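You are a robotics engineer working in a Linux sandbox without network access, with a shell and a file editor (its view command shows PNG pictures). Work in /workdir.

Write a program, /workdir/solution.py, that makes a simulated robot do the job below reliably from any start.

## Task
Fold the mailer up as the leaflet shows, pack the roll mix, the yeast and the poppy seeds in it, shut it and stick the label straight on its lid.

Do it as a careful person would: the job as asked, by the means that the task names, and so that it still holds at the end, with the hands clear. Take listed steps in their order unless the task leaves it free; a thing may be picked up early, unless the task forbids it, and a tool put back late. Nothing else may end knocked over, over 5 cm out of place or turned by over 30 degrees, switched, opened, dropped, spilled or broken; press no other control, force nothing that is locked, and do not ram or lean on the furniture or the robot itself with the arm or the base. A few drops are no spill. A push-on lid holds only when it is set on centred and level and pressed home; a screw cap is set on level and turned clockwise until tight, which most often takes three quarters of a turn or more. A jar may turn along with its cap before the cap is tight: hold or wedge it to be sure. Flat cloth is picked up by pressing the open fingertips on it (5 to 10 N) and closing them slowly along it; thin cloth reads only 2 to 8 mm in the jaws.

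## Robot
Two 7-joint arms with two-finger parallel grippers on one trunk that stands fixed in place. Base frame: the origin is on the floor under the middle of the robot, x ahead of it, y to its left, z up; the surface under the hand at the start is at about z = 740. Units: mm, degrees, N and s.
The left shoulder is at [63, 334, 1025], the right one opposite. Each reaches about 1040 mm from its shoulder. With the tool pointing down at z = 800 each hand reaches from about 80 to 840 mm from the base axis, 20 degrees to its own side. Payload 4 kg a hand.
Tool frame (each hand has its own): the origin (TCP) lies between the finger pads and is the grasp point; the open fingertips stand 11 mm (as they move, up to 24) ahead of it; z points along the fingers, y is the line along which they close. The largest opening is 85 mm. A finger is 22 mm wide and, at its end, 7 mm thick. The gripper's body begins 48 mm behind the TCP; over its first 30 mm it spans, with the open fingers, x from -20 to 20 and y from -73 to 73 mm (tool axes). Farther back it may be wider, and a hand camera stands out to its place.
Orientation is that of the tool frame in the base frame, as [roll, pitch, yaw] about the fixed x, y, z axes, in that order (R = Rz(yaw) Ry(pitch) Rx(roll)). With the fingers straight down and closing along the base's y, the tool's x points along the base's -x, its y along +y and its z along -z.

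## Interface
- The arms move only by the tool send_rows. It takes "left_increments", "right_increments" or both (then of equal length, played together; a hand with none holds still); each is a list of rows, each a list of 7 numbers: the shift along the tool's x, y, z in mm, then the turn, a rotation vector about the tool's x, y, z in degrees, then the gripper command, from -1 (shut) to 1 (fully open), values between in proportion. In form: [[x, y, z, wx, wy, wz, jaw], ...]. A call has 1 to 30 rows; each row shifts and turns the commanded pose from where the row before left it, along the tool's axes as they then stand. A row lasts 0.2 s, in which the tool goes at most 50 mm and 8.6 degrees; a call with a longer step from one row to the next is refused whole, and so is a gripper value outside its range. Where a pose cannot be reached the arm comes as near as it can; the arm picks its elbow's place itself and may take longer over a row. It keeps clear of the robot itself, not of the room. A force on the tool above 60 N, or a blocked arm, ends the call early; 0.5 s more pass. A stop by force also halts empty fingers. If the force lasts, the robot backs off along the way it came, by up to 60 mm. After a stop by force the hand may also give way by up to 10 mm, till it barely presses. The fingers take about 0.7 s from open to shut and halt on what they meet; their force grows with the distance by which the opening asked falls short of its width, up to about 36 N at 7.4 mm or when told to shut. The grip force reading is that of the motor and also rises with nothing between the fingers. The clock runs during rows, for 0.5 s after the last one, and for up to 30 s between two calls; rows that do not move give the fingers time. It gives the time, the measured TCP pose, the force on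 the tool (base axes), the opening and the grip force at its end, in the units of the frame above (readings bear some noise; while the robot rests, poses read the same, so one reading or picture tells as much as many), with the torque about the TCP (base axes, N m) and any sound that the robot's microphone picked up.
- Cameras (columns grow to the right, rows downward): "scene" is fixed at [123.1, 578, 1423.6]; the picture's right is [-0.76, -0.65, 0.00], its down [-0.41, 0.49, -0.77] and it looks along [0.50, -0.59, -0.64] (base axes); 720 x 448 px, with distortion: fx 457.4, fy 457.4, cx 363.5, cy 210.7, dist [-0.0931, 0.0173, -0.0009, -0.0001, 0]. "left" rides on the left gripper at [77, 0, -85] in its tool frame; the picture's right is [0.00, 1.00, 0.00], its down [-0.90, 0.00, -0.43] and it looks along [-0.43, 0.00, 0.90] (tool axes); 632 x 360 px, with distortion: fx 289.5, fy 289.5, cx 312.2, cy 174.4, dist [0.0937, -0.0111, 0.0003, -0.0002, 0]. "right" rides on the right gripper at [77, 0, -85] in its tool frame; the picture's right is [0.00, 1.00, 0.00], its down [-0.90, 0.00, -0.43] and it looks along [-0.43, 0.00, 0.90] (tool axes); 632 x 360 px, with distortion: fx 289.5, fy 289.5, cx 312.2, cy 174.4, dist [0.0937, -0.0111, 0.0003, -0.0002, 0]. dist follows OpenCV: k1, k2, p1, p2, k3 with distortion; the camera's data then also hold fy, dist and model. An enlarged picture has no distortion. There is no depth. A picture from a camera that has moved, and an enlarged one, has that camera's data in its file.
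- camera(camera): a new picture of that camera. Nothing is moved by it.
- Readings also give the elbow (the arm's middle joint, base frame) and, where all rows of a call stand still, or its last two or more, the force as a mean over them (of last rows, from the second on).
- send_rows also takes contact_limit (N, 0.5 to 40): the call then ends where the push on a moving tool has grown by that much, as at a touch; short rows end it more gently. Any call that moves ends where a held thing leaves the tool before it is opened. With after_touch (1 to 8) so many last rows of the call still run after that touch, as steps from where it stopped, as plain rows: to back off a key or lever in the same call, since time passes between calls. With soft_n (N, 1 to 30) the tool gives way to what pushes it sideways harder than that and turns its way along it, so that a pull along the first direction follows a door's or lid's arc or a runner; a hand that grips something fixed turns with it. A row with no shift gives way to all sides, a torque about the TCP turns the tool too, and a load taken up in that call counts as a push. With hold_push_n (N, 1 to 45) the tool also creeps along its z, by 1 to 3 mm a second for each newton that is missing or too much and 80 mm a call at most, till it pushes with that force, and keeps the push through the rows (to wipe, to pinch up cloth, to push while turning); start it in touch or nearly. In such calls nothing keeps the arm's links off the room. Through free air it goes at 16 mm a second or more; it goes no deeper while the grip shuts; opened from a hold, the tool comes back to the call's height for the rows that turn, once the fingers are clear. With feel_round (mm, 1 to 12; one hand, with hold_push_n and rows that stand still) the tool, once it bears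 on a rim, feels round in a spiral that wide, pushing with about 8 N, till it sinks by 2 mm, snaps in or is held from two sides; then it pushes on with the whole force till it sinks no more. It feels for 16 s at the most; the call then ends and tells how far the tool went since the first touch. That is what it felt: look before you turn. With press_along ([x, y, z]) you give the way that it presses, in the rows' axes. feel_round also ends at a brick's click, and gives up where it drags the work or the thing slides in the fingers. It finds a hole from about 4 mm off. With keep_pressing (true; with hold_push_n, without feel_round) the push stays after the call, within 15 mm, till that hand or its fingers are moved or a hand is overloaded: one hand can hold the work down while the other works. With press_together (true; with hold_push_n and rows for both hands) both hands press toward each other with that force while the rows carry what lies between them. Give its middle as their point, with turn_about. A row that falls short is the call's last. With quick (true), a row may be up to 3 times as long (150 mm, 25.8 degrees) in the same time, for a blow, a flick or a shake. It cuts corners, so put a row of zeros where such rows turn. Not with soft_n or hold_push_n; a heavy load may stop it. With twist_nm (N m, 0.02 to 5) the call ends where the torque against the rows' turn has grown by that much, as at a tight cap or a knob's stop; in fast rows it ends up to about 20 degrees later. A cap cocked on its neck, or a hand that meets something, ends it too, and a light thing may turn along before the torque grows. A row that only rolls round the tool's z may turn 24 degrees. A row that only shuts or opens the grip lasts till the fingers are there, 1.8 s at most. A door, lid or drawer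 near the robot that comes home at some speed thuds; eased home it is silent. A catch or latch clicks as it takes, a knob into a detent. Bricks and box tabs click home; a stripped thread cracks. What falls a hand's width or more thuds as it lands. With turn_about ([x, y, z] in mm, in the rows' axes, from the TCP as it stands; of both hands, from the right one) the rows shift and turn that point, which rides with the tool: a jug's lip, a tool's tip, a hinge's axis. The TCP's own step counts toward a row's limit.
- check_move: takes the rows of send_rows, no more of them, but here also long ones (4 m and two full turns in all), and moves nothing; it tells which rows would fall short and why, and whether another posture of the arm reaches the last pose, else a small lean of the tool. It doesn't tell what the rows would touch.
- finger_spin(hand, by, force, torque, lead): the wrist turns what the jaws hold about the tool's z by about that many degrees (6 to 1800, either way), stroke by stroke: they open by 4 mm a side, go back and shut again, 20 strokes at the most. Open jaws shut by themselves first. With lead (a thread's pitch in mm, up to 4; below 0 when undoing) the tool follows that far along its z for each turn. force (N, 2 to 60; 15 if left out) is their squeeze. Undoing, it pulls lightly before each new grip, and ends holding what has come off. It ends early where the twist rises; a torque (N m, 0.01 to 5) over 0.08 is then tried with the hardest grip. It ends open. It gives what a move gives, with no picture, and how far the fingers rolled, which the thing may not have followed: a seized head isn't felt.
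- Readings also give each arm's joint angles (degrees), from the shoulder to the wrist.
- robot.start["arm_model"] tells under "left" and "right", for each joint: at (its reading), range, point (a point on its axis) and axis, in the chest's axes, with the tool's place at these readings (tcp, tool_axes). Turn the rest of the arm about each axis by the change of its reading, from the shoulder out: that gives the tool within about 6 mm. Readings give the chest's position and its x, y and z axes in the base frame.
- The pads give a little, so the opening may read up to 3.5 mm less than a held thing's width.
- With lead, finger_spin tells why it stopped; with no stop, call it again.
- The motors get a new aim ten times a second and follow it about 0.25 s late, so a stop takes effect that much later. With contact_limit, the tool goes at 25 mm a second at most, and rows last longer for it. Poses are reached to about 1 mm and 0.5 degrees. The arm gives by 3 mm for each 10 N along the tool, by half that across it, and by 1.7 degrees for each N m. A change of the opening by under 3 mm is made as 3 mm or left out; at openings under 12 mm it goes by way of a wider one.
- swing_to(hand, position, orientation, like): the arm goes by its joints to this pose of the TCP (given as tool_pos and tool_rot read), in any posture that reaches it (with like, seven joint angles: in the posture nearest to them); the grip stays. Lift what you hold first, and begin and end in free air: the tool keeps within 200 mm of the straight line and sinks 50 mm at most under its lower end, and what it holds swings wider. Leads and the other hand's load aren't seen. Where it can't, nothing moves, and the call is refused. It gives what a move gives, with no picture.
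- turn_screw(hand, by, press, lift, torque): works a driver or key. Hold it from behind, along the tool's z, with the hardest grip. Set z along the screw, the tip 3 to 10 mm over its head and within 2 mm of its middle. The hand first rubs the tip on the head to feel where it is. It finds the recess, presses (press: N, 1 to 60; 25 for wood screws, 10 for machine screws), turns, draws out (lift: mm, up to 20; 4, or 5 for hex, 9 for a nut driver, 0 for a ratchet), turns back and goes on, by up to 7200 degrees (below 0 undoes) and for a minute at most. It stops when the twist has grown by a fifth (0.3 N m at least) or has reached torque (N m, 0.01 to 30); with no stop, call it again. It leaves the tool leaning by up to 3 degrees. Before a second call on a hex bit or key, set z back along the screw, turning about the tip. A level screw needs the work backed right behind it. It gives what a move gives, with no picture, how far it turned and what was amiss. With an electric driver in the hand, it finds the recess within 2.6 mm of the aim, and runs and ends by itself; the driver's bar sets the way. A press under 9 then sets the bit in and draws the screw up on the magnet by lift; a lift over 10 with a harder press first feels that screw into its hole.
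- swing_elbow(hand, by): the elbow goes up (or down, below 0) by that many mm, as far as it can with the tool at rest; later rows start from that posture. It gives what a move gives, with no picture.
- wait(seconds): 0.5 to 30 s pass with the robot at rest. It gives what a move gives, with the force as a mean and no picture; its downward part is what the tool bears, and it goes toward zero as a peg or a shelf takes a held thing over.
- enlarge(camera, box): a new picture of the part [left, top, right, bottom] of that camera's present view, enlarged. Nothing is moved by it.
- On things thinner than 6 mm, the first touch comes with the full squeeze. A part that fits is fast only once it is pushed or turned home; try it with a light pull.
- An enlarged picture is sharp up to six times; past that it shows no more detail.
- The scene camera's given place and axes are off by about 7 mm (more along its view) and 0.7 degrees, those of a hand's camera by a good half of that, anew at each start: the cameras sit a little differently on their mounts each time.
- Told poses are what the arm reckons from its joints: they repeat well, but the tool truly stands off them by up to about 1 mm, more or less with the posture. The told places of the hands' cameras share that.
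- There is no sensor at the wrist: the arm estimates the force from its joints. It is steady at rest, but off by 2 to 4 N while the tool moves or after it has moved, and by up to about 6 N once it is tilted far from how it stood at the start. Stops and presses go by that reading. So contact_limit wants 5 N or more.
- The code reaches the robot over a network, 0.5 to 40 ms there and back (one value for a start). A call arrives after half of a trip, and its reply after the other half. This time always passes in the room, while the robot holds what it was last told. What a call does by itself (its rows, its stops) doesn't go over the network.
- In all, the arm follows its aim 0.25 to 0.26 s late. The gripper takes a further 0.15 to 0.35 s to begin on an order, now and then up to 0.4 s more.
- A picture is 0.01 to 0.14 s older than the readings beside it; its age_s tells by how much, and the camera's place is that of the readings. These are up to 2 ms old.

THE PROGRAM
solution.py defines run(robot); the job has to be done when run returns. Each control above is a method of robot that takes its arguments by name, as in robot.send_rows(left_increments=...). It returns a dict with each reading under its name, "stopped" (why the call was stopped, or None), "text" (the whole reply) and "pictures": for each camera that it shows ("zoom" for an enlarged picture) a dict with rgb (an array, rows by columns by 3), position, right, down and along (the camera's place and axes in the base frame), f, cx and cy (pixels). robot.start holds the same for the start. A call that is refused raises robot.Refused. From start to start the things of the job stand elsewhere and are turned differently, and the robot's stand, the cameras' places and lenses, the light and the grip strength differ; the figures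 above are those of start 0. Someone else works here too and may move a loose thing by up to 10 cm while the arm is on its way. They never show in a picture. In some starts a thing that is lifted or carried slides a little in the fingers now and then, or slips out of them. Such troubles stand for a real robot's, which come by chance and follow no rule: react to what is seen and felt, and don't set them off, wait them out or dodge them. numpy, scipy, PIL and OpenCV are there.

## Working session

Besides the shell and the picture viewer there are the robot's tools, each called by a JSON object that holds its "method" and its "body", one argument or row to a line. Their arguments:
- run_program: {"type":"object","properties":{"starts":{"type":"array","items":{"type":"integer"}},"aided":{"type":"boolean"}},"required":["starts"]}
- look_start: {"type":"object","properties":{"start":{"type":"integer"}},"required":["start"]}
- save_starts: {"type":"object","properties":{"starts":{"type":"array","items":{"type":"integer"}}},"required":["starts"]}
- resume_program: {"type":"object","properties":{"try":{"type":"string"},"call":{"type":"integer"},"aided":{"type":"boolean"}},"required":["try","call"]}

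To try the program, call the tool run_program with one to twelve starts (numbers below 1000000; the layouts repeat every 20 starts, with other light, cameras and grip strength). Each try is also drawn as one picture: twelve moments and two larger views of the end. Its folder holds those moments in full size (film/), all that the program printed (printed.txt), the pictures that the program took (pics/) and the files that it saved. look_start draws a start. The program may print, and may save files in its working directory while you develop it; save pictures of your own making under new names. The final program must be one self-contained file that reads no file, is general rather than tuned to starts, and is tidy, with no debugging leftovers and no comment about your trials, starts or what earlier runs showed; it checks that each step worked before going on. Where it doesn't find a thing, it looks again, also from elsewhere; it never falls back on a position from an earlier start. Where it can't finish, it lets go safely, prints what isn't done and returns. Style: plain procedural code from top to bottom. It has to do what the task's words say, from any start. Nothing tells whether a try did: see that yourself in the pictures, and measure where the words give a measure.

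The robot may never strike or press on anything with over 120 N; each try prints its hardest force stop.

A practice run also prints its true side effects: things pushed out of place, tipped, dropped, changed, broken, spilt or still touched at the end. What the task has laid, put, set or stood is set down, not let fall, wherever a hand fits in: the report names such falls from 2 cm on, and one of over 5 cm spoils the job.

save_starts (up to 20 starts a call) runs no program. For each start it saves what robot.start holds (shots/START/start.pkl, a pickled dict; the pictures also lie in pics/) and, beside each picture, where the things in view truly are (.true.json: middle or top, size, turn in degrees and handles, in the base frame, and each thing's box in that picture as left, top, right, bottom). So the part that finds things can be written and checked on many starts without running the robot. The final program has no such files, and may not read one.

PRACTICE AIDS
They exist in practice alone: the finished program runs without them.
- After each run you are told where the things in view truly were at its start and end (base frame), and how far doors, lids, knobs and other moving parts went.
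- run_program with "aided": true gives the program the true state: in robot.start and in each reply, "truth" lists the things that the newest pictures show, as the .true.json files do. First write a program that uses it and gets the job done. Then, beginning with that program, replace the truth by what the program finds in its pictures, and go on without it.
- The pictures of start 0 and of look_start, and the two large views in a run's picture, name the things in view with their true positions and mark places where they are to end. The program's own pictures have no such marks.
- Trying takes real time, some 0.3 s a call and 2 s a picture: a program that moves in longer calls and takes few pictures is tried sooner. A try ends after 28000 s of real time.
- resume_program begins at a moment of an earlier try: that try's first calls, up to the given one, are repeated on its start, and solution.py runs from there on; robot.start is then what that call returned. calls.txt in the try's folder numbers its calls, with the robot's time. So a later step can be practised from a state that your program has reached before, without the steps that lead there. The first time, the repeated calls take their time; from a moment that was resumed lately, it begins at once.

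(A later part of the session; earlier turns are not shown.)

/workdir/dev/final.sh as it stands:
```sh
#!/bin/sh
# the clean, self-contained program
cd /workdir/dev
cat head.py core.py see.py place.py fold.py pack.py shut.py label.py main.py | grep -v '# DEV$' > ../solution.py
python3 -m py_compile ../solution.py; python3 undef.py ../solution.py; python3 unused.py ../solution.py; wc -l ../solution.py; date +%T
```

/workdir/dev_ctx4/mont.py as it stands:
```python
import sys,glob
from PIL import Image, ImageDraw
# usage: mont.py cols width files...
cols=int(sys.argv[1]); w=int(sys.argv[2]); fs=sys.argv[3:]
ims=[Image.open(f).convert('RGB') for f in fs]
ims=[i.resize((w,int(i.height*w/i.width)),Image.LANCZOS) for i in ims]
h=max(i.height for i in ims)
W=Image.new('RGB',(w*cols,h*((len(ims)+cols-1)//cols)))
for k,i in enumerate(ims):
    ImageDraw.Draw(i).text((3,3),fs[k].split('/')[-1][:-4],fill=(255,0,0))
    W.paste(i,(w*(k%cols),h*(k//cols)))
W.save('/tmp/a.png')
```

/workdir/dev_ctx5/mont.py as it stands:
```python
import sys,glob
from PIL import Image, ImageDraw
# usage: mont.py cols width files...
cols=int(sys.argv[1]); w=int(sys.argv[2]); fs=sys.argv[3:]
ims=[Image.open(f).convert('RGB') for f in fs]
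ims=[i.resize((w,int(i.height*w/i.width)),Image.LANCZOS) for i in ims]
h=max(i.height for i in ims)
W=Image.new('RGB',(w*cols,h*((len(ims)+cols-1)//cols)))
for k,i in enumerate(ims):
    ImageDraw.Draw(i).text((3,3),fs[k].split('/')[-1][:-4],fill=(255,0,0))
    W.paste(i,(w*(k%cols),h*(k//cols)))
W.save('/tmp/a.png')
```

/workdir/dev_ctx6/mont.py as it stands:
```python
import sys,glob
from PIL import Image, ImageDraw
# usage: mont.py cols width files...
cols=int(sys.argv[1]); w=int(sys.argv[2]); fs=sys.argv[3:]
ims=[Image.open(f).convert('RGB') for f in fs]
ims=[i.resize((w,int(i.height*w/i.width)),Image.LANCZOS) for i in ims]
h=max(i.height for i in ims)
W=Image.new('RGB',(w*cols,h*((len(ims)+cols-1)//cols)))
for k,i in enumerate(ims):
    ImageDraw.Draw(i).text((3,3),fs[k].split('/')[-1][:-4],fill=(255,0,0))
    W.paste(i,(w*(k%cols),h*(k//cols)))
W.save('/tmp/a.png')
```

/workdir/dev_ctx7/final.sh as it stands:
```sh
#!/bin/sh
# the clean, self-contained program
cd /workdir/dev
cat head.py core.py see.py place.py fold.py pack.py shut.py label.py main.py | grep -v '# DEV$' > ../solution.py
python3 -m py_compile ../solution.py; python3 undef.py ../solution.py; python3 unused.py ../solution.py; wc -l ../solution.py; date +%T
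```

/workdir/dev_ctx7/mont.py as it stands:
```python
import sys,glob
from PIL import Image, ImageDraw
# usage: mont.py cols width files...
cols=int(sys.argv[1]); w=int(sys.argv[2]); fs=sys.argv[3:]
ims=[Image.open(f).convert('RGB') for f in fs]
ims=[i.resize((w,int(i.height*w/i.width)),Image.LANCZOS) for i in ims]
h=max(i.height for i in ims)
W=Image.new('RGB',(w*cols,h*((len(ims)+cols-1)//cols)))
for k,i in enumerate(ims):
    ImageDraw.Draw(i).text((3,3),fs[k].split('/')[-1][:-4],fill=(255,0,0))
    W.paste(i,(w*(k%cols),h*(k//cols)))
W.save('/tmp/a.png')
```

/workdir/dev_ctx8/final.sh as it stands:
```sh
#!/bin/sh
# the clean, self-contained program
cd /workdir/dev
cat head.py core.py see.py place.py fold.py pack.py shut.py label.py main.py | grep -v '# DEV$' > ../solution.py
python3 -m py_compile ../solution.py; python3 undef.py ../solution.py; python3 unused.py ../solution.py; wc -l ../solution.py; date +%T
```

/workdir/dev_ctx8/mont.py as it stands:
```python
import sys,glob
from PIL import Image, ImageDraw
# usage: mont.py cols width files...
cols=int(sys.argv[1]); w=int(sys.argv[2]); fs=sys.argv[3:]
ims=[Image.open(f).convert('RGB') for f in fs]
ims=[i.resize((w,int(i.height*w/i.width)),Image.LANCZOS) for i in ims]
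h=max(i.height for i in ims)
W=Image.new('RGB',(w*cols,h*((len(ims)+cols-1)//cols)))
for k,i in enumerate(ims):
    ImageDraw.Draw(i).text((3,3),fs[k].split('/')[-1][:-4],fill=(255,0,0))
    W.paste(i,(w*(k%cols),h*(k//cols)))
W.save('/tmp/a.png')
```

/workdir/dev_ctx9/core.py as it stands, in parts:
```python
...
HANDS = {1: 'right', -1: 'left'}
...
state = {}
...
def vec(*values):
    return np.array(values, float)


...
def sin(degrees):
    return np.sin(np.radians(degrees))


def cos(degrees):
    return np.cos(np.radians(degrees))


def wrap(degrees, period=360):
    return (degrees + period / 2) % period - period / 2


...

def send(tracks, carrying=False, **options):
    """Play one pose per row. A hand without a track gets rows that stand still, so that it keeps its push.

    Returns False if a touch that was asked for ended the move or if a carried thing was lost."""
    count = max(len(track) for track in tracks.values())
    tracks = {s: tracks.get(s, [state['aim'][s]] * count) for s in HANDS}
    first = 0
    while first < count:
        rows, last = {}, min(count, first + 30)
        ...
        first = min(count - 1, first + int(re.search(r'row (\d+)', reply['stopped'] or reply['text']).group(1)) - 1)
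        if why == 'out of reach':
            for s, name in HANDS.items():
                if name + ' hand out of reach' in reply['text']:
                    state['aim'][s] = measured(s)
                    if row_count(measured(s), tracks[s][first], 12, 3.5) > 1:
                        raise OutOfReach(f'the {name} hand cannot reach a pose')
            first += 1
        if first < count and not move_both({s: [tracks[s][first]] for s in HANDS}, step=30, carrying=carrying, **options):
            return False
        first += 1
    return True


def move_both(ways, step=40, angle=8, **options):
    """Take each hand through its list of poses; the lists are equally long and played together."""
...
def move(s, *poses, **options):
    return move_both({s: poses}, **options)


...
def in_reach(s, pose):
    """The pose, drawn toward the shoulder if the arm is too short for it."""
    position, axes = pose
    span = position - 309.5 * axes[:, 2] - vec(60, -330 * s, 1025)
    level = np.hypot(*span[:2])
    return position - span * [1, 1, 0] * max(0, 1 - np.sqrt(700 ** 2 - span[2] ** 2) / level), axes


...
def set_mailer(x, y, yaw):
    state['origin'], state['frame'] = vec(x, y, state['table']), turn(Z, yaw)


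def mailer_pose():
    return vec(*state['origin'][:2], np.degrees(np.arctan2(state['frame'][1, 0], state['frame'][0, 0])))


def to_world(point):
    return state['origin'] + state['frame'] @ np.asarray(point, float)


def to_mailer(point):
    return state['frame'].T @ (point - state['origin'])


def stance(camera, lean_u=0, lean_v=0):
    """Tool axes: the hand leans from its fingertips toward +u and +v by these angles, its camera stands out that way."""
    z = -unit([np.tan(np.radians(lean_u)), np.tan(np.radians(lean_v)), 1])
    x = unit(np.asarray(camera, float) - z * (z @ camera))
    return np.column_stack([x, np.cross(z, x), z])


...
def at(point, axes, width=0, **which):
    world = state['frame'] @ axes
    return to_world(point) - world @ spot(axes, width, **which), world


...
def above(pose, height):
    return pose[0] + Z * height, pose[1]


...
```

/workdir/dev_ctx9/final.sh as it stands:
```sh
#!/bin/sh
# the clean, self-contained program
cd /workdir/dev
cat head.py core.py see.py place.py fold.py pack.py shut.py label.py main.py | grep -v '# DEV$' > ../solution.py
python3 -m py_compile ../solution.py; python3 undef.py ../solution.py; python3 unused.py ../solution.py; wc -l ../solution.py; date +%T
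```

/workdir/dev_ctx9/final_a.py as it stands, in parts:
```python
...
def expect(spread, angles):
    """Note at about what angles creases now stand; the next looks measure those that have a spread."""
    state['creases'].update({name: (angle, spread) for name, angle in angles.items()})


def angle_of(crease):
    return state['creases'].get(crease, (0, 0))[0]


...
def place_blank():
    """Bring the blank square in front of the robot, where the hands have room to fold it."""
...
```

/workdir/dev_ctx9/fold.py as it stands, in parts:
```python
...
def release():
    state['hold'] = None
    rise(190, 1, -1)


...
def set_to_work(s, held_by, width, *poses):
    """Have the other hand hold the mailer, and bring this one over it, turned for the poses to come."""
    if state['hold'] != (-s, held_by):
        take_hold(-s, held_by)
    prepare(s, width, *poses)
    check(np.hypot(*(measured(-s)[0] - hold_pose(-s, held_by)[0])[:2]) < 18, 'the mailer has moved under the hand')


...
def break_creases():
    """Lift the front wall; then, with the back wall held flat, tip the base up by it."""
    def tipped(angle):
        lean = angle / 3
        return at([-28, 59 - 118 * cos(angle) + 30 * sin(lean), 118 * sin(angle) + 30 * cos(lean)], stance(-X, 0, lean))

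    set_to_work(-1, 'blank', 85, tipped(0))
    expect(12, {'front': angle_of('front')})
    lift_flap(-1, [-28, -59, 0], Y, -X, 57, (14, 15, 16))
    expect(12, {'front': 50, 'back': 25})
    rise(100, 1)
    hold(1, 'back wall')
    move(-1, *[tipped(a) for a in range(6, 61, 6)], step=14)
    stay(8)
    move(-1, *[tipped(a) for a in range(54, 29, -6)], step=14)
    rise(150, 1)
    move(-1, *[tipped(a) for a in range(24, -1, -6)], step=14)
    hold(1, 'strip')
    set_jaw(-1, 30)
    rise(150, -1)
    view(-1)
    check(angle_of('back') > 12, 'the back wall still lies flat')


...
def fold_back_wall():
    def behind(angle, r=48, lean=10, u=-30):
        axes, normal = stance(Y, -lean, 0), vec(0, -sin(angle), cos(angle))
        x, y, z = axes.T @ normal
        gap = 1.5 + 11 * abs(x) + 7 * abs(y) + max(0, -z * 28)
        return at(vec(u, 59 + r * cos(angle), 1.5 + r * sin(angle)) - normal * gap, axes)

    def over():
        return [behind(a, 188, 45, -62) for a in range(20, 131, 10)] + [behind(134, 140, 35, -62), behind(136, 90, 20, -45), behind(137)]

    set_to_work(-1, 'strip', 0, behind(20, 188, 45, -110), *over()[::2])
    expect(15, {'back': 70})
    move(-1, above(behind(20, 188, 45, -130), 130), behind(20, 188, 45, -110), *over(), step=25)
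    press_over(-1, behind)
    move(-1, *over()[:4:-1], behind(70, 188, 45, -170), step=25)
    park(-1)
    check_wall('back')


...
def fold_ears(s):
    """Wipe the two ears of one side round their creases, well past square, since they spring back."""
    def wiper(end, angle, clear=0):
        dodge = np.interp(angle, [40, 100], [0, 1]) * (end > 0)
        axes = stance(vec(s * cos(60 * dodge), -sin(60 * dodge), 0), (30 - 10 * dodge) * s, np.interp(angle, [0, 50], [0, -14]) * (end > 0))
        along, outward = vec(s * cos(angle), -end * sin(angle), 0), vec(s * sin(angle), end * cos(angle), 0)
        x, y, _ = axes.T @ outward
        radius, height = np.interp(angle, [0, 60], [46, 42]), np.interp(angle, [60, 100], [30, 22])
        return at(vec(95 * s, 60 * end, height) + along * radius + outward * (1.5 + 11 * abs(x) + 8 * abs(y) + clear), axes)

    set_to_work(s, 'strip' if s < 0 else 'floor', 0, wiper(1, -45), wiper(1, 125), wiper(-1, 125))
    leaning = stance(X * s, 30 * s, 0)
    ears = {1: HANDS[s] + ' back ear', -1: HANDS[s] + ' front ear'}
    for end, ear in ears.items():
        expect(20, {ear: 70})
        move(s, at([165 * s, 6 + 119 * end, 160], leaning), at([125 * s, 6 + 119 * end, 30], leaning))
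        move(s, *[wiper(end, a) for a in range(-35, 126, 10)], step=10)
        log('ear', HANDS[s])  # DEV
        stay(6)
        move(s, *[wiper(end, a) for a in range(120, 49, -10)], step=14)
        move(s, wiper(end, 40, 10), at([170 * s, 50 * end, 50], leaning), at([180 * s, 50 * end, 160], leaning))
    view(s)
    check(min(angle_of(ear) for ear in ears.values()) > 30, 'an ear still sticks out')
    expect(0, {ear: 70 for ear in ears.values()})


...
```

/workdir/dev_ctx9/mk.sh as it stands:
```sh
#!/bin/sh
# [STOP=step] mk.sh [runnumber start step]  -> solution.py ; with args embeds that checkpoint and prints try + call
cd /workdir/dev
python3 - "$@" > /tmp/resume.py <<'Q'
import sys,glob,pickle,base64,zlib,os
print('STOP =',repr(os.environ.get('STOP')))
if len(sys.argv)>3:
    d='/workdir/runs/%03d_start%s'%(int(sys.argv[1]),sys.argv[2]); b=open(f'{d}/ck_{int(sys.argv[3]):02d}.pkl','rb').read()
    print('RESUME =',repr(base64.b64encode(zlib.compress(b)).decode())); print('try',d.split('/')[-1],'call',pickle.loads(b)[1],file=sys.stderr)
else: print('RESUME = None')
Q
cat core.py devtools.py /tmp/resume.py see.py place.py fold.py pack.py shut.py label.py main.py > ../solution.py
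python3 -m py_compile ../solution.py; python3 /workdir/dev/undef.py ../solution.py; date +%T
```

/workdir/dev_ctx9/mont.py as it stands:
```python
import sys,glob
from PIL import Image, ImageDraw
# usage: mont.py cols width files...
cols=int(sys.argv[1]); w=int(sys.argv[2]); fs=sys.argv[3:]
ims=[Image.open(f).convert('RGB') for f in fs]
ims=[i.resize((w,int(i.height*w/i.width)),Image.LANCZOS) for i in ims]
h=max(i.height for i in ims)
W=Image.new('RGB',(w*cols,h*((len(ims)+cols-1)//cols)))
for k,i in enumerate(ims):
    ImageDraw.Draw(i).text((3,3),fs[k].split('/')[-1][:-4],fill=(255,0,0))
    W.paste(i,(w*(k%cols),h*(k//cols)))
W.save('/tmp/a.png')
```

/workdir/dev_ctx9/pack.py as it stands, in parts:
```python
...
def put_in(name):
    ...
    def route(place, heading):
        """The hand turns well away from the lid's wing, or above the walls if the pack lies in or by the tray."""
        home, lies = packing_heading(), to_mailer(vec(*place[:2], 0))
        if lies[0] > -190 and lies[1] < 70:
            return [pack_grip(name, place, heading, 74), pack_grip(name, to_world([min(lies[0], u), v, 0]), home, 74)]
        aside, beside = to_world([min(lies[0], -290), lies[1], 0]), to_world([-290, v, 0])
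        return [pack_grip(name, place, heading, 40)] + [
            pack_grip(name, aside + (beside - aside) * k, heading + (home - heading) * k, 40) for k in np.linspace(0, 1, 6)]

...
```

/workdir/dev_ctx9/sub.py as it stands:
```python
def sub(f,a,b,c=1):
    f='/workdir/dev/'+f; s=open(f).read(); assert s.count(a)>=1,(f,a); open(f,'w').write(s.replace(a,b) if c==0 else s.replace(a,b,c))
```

```bash
cd /workdir/runs/066_start221; python3 - <<'E'
L=[l.split() for l in open('calls.txt')]
t=[float(l[1]) for l in L]
f=lambda a,b:' '.join(f"{i+1}:{round(t[i]-t[i-1],1)}"+('' if L[i][3]=='send_rows' else L[i][3][:3]) for i in range(a,b))
print(f(240,320)); print(f(790,850))
E
python3 ../../dev/mont.py 2 600 pics/274_right.png pics/848_left.png pics/859_right.png pics/865_left.png; grep -h -B12 -A3 "click, click" /workdir/runs/064_start2*/log.txt | cut -c1-170 | head -40
```

```text
241:1.1 242:1.2 243:0.9 244:0.7 245:2.7 246:1.4 247:0.9 248:1.3 249:3.1 250:1.2 251:1.6 252:1.0 253:1.3 254:1.0 255:0.7 256:0.7 257:0.8 258:0.7 259:0.7 260:0.8 261:0.7 262:0.7 263:5.6 264:2.9 265:1.4 266:1.7 267:1.3 268:3.2 269:1.7 270:2.1 271:1.6 272:4.1 273:1.1 274:1.8 275:1.1 276:1.4 277:2.6 278:2.1 279:1.2 280:0.9 281:0.9 282:1.0 283:0.9 284:0.9 285:1.7 286:1.9 287:0.7 288:1.0 289:0.9 290:0.9 291:1.0 292:1.4 293:1.3 294:1.4 295:1.4 296:1.5 297:1.4 298:1.4 299:1.5 300:1.4 301:1.3 302:1.4 303:1.3 304:1.4 305:1.4 306:1.3 307:1.4 308:1.3 309:1.4 310:1.4 311:1.3 312:1.4 313:1.4 314:1.4 315:1.3 316:1.4 317:1.4 318:1.3 319:1.4 320:1.3
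791:5.2swi 792:1.7 793:0.9 794:0.0cam 795:1.7 796:5.7 797:0.9 798:1.0 799:0.9 800:1.7 801:0.8swi 802:2.3 803:1.7 804:0.0cam 805:2.2 806:1.8 807:0.9 808:2.7 809:1.0 810:0.0cam 811:1.1 812:1.9 813:1.0 814:0.0cam 815:1.1 816:1.7 817:1.0 818:0.0cam 819:1.1 820:1.9 821:1.7 822:14.3swi 823:1.6 824:1.0 825:0.0cam 826:1.6 827:5.7 828:0.9 829:1.0 830:0.7 831:0.7 832:1.3 833:2.0 834:0.9 835:0.9 836:2.4 837:1.8swi 838:2.3 839:1.7 840:0.0cam 841:1.4 842:5.7 843:1.0 844:0.9 845:0.9 846:0.8 847:1.7 848:13.4swi 849:2.3 850:1.6
482 draw 32 0.4 [-1.2 -3.7  2.6] [  1.1   1.  -32.6]
483 draw 42 0.1 [-1.7 -2.9  2.2] [  0.5   0.8 -32.2]
484 draw 52 0.3 [-2.5 -2.7  2.8] [  0.8   1.1 -32.5]
485 draw 62 0.4 [-2.8 -2.8  1.5] [  0.7   1.1 -32.5]
485 draw 72 0.5 [-3.1 -3.6 -0.3] [  0.8   1.  -32.5]
486 draw 82 0.8 [-2.7 -1.9  1.5] [  0.7   1.  -32.2]
487 draw 92 0.8 [-3.9 -0.9 -0.3] [  0.7   0.6 -32.3]
496 raised R 96,1,160 f 0,-0,-1 L -47,2,5 f 1,1,-32 | BW=77 FW=78 RIW=27 | -1,1,1 0 0
507 nudged R 150,1,255 f 1,-1,0 L -47,2,5 f 0,1,-34 | BW=87 FW=88 RFE=85 | -1,1,1 0 0
513 roll R 80,-1,55 f -1,-0,-4 L -47,2,5 f 0,1,-34 | BW=86 FW=87 RBE=90 RFE=90 RIW=94 ROW=90 RWT=12 | -1,1,1 0 0
518 gap 18.8 R 89,0,31 f 10,-1,-5 L -47,2,5 f 0,0,-34 | RIW=136 RWT=23 | -1,1,1 0 0
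520   ! ['stopped in row 4 (right hand): LEFT']
530   ! ['heard: click, click', 'stopped in row 2 (right hand): LEFT']
531 down 9 -6 9.9 R 95,32,12 f -6,8,-38 L -47,5,5 f 2,-4,-30 | BW=88 FW=88 RIW=93 | 1,4,1 2 0
535 up R 94,-1,110 f 1,0,-1 L -47,5,5 f 2,-2,-32 | RIW=92 ROW=90 RWT=87 | 1,4,1 2 0
535 == 08make_room_on_left
--
630 draw 22 -0.1 [ 1.8 -0.8  4.1] [ -2.9  -0.  -33.9]
631 draw 32 0.1 [ 4.9 -0.1  4.3] [ -2.8  -0.  -33.4]
632 draw 42 -0.5 [ 0.5 -0.2  1.8] [ -2.8  -0.4 -33.7]
633 draw 52 -0.7 [ 4.1  1.2 -0.6] [ -2.5  -0.5 -33.2]
633 draw 62 -0.4 [ 3.4  0.8 -0.5] [ -2.4  -0.4 -33.4]
634 draw 72 0.0 [ 3.2  0.2 -1.5] [ -2.7  -0.4 -33.3]
635 draw 82 0.3 [ 1.6  0.4 -3.2] [ -2.6  -0.6 -33.3]
636 draw 92 0.9 [ 2.   2.4 -2. ] [ -2.7  -0.7 -33.1]
645 raised R 48,1,5 f -2,-1,-33 L -96,0,160 f -0,-0,1 | LIW=27 L=-1 TF=1 | 2,-0,1 0 0
651 roll R 48,1,5 f -2,-1,-33 L -79,1,54 f 3,1,-3 | LFE=90 LIW=96 LOW=90 LWT=13 | 2,-0,1 0 0
656 gap 18.2 R 48,1,5 f -2,-1,-33 L -89,1,29 f -7,-0,-3 | LIW=135 LWT=26 | 2,-0,1 0 0
658   ! ['stopped in row 4 (left hand): LEFT']
666   ! ['heard: click, click']
668   ! ['stopped in row 2 (left hand): LEFT']
668 down 9 -2 9.9 R 48,2,5 f -2,-2,-35 L -94,31,13 f 2,5,-31 | BW=89 FW=89 LIW=95 | -0,2,1 -2 0
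672 up R 48,2,5 f -1,-1,-35 L -95,-1,109 f -1,-1,1 | LOW=90 LWT=84 | -0,2,1 -2 0
--
484 draw 52 -1.6 [-2.6 -1.   2.2] [  0.5   0.8 -34.2]
485 draw 62 -1.8 [-4.   1.1  2.1] [  0.5   0.7 -34.3]
486 draw 72 -1.8 [-5.   1.6 -0.3] [  0.7   0.7 -34.4]
486 draw 82 -1.8 [-2.8  0.8  1.5] [  0.6   0.8 -34.5]
487 draw 92 -1.7 [-5.6  0.4 -2.3] [  0.7   0.8 -34.5]
497 raised R 97,0,160 f 1,0,1 L -46,-3,5 f 1,1,-35 | BW=78 FW=78 RIW=25 | -1,-2,1 0 0
```

View /tmp/a.png

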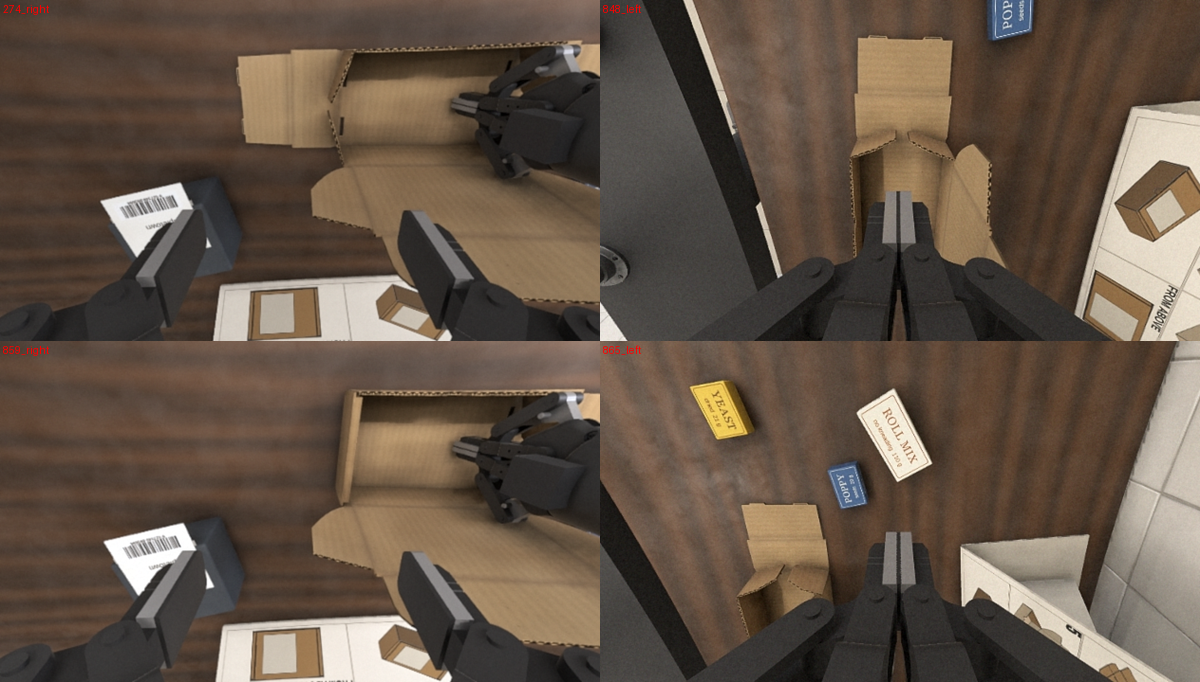

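```bash
cd /workdir/dev; cat > /tmp/ed.py <<'E'
from sub import sub
sub('core.py',"def send(tracks, carrying=False, **options):","def send(tracks, carrying=False, patience=4, **options):")
sub('core.py',"""    Returns False if a touch that was asked for ended the move or if a carried thing was lost.\"\"\"""","""    A row that is cut short because card slides out from between the fingers is played again, a few times at most.
    Returns False if a touch that was asked for ended the move or if a carried thing was lost.\"\"\"""")
sub('core.py',"""        if first < count and not move_both({s: [tracks[s][first]] for s in HANDS}, step=30, carrying=carrying, **options):
            return False
""","""        if first < count and patience:
            if not move_both({s: [tracks[s][first]] for s in HANDS}, step=30, carrying=carrying, patience=patience - 1, **options):
                return False
""")
sub('fold.py',"""        axes = stance(vec(s * cos(60 * dodge), -sin(60 * dodge), 0), (30 - 10 * dodge) * s, np.interp(angle, [0, 50], [0, -14]) * (end > 0))
""","""        lean = np.interp(angle, [0, 50], [0, -14] if end > 0 else [12, 0])
        axes = stance(vec(s * cos(60 * dodge), -sin(60 * dodge), 0), (30 - 10 * dodge) * s, lean)
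""")
sub('fold.py',"""        move(s, at([165 * s, 6 + 119 * end, 160], leaning), at([125 * s, 6 + 119 * end, 30], leaning))
""","""        coming = stance(X * s, 30 * s, 12 * (end < 0))
        move(s, at([165 * s, 5 + 120 * end, 160], coming), at([125 * s, 5 + 120 * end, 30], coming))
""")
sub('fold.py',"""    set_to_work(-1, 'blank', 85, tipped(0))
    expect(12, {'front': angle_of('front')})
""","""    expect(12, {'front': angle_of('front')})
    set_to_work(-1, 'blank', 85, tipped(0))
    if angle_of('front') < 15 and abs(wrap(mailer_pose()[2] + 90)) > 4.5:
        release()
        place_blank()
        set_to_work(-1, 'blank', 85, tipped(0))
    expect(12, {'front': angle_of('front')})
""")
sub('fold.py',"""    expect(12, {'front': angle_of('front')})
    set_to_work(-1, 'blank', 85, tipped(0))
    if""","""    set_to_work(-1, 'blank', 85, tipped(0))
    if""")
sub('fold.py',"move(-1, above(behind(20, 188, 45, -130), 130), behind(20","move(-1, in_reach(-1, above(behind(20, 188, 45, -130), 130)), behind(20")
sub('pack.py',"to_world([-290, v, 0])","to_world([-290, 30, 0])")
E
PYTHONPATH=. python3 /tmp/ed.py; ./mk.sh; cd ..; python3 dev/dry2.py "range(2,20)" "[(x,y,t) for x,y in ((405,-50),(405,20),(405,100),(405,200),(500,-50),(500,200)) for t in (-97,-83)]"
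cat > /tmp/e.py <<'E'
__name__='x'
exec(open('/workdir/dev/drift.py').read())
state.update(table=740.)
def span(s,p): return np.linalg.norm(p[0]-309.5*p[1][:,2]-vec(60,-330*s,1025))
def behind(angle, r=48, lean=10, u=-30):
    axes, normal = stance(Y, -lean, 0), vec(0, -sin(angle), cos(angle))
    x, y, z = axes.T @ normal
    gap = 1.5 + 11 * abs(x) + 7 * abs(y) + max(0, -z * 28)
    return at(vec(u, 59 + r * cos(angle), 1.5 + r * sin(angle)) - normal * gap, axes)
for m in ((495,-50,-90),(500,-50,-97),(495,20,-90),(495,200,-97)):
    set_mailer(*m); print(m,[round(span(-1,p)) for p in (above(behind(20, 188, 45, -130), 130),in_reach(-1,above(behind(20, 188, 45, -130), 130)),behind(20, 188, 45, -110),behind(20,188,45,-62),behind(40,188,45,-62),behind(60,188,45,-62))], to_mailer(in_reach(-1,above(behind(20, 188, 45, -130), 130))[0])-to_mailer(above(behind(20, 188, 45, -130), 130)[0]))
E
python3 /tmp/e.py
```

```text
11:42:17
(405, 20, -83) 
   j4: {} 
   other: {}
(405, 20, -97) 
   j4: {} 
   other: {}
(405, -50, -83) 
   j4: {} 
   other: {}
(405, -50, -97) 
   j4: {} 
   other: {}
(405, 200, -83) 
   j4: {} 
   other: {}
(405, 100, -97) 
   j4: {} 
   other: {}
(405, 200, -97) 
   j4: {} 
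   other: {}
(405, 100, -83) 
   j4: {} 
   other: {}
(500, 200, -97) 
   j4: {} 
   other: {'12l': (-180, 'far', (-527, 375, 3))}
(500, 200, -83) 
   j4: {} 
   other: {}
(500, -50, -83) 
   j4: {} 
   other: {}
(500, -50, -97) 
   j4: {} 
   other: {}
(495, -50, -90) [691, 691, 681, 685, 663, 622] [0. 0. 0.]
(500, -50, -97) [739, 700, 729, 729, 706, 665] [  2. -40.   0.]
(495, 20, -90) [693, 693, 681, 681, 658, 617] [0. 0. 0.]
(495, 200, -97) [761, 700, 744, 728, 706, 667] [ 24. -57.   0.]
```

```bash
cd /workdir; python3 dev/dry2.py "range(3,20)" "[(x,y,t) for x,y in ((405,-50),(405,20),(405,100),(405,200),(500,-50),(500,200)) for t in (-97,-83)]"
```

```text
(405, 20, -83) 
   j4: {'3l': (139, (-62, -52, 154)), '5l': (142, (-125, -115, 30)), '10l': (140, (-297, 29, 57)), '11l': (140, (-290, 31, 43)), '12l': (141, (-265, 18, 51))} 
   other: {}
(405, 20, -97) 
   j4: {'6r': (141, (125, -115, 30))} 
   other: {}
(405, -50, -83) 
   j4: {'5l': (139, (-173, -50, 87))} 
   other: {}
(405, -50, -97) 
   j4: {'6r': (142, (125, -115, 30))} 
   other: {}
(405, 100, -97) 
   j4: {} 
   other: {}
(405, 200, -97) 
   j4: {'4l': (144, (-28, -130, 22))} 
   other: {}
(405, 100, -83) 
   j4: {'5l': (142, (-125, -115, 30)), '10l': (142, (-432, 7, 22)), '11l': (141, (-290, 31, 43)), '12l': (142, (-265, 18, 51))} 
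   other: {}
(405, 200, -83) 
   j4: {'4l': (143, (-28, -130, 22)), '5l': (140, (-90, 16, 22)), '10l': (140, (-314, 30, 57)), '11l': (141, (-290, 31, 43)), '12l': (142, (-265, 18, 51))} 
   other: {}
(500, 200, -97) 
   j4: {} 
   other: {'12l': (-180, 'far', (-454, 231, 3))}
(500, 200, -83) 
   j4: {} 
   other: {}
(500, -50, -97) 
   j4: {} 
   other: {}
(500, -50, -83) 
   j4: {} 
   other: {}
```

```bash
cd /workdir; dev/final.sh; cp solution.py dev/final_b.py
```

```text
long lines 2 145
1668 ../solution.py
11:43:11
```

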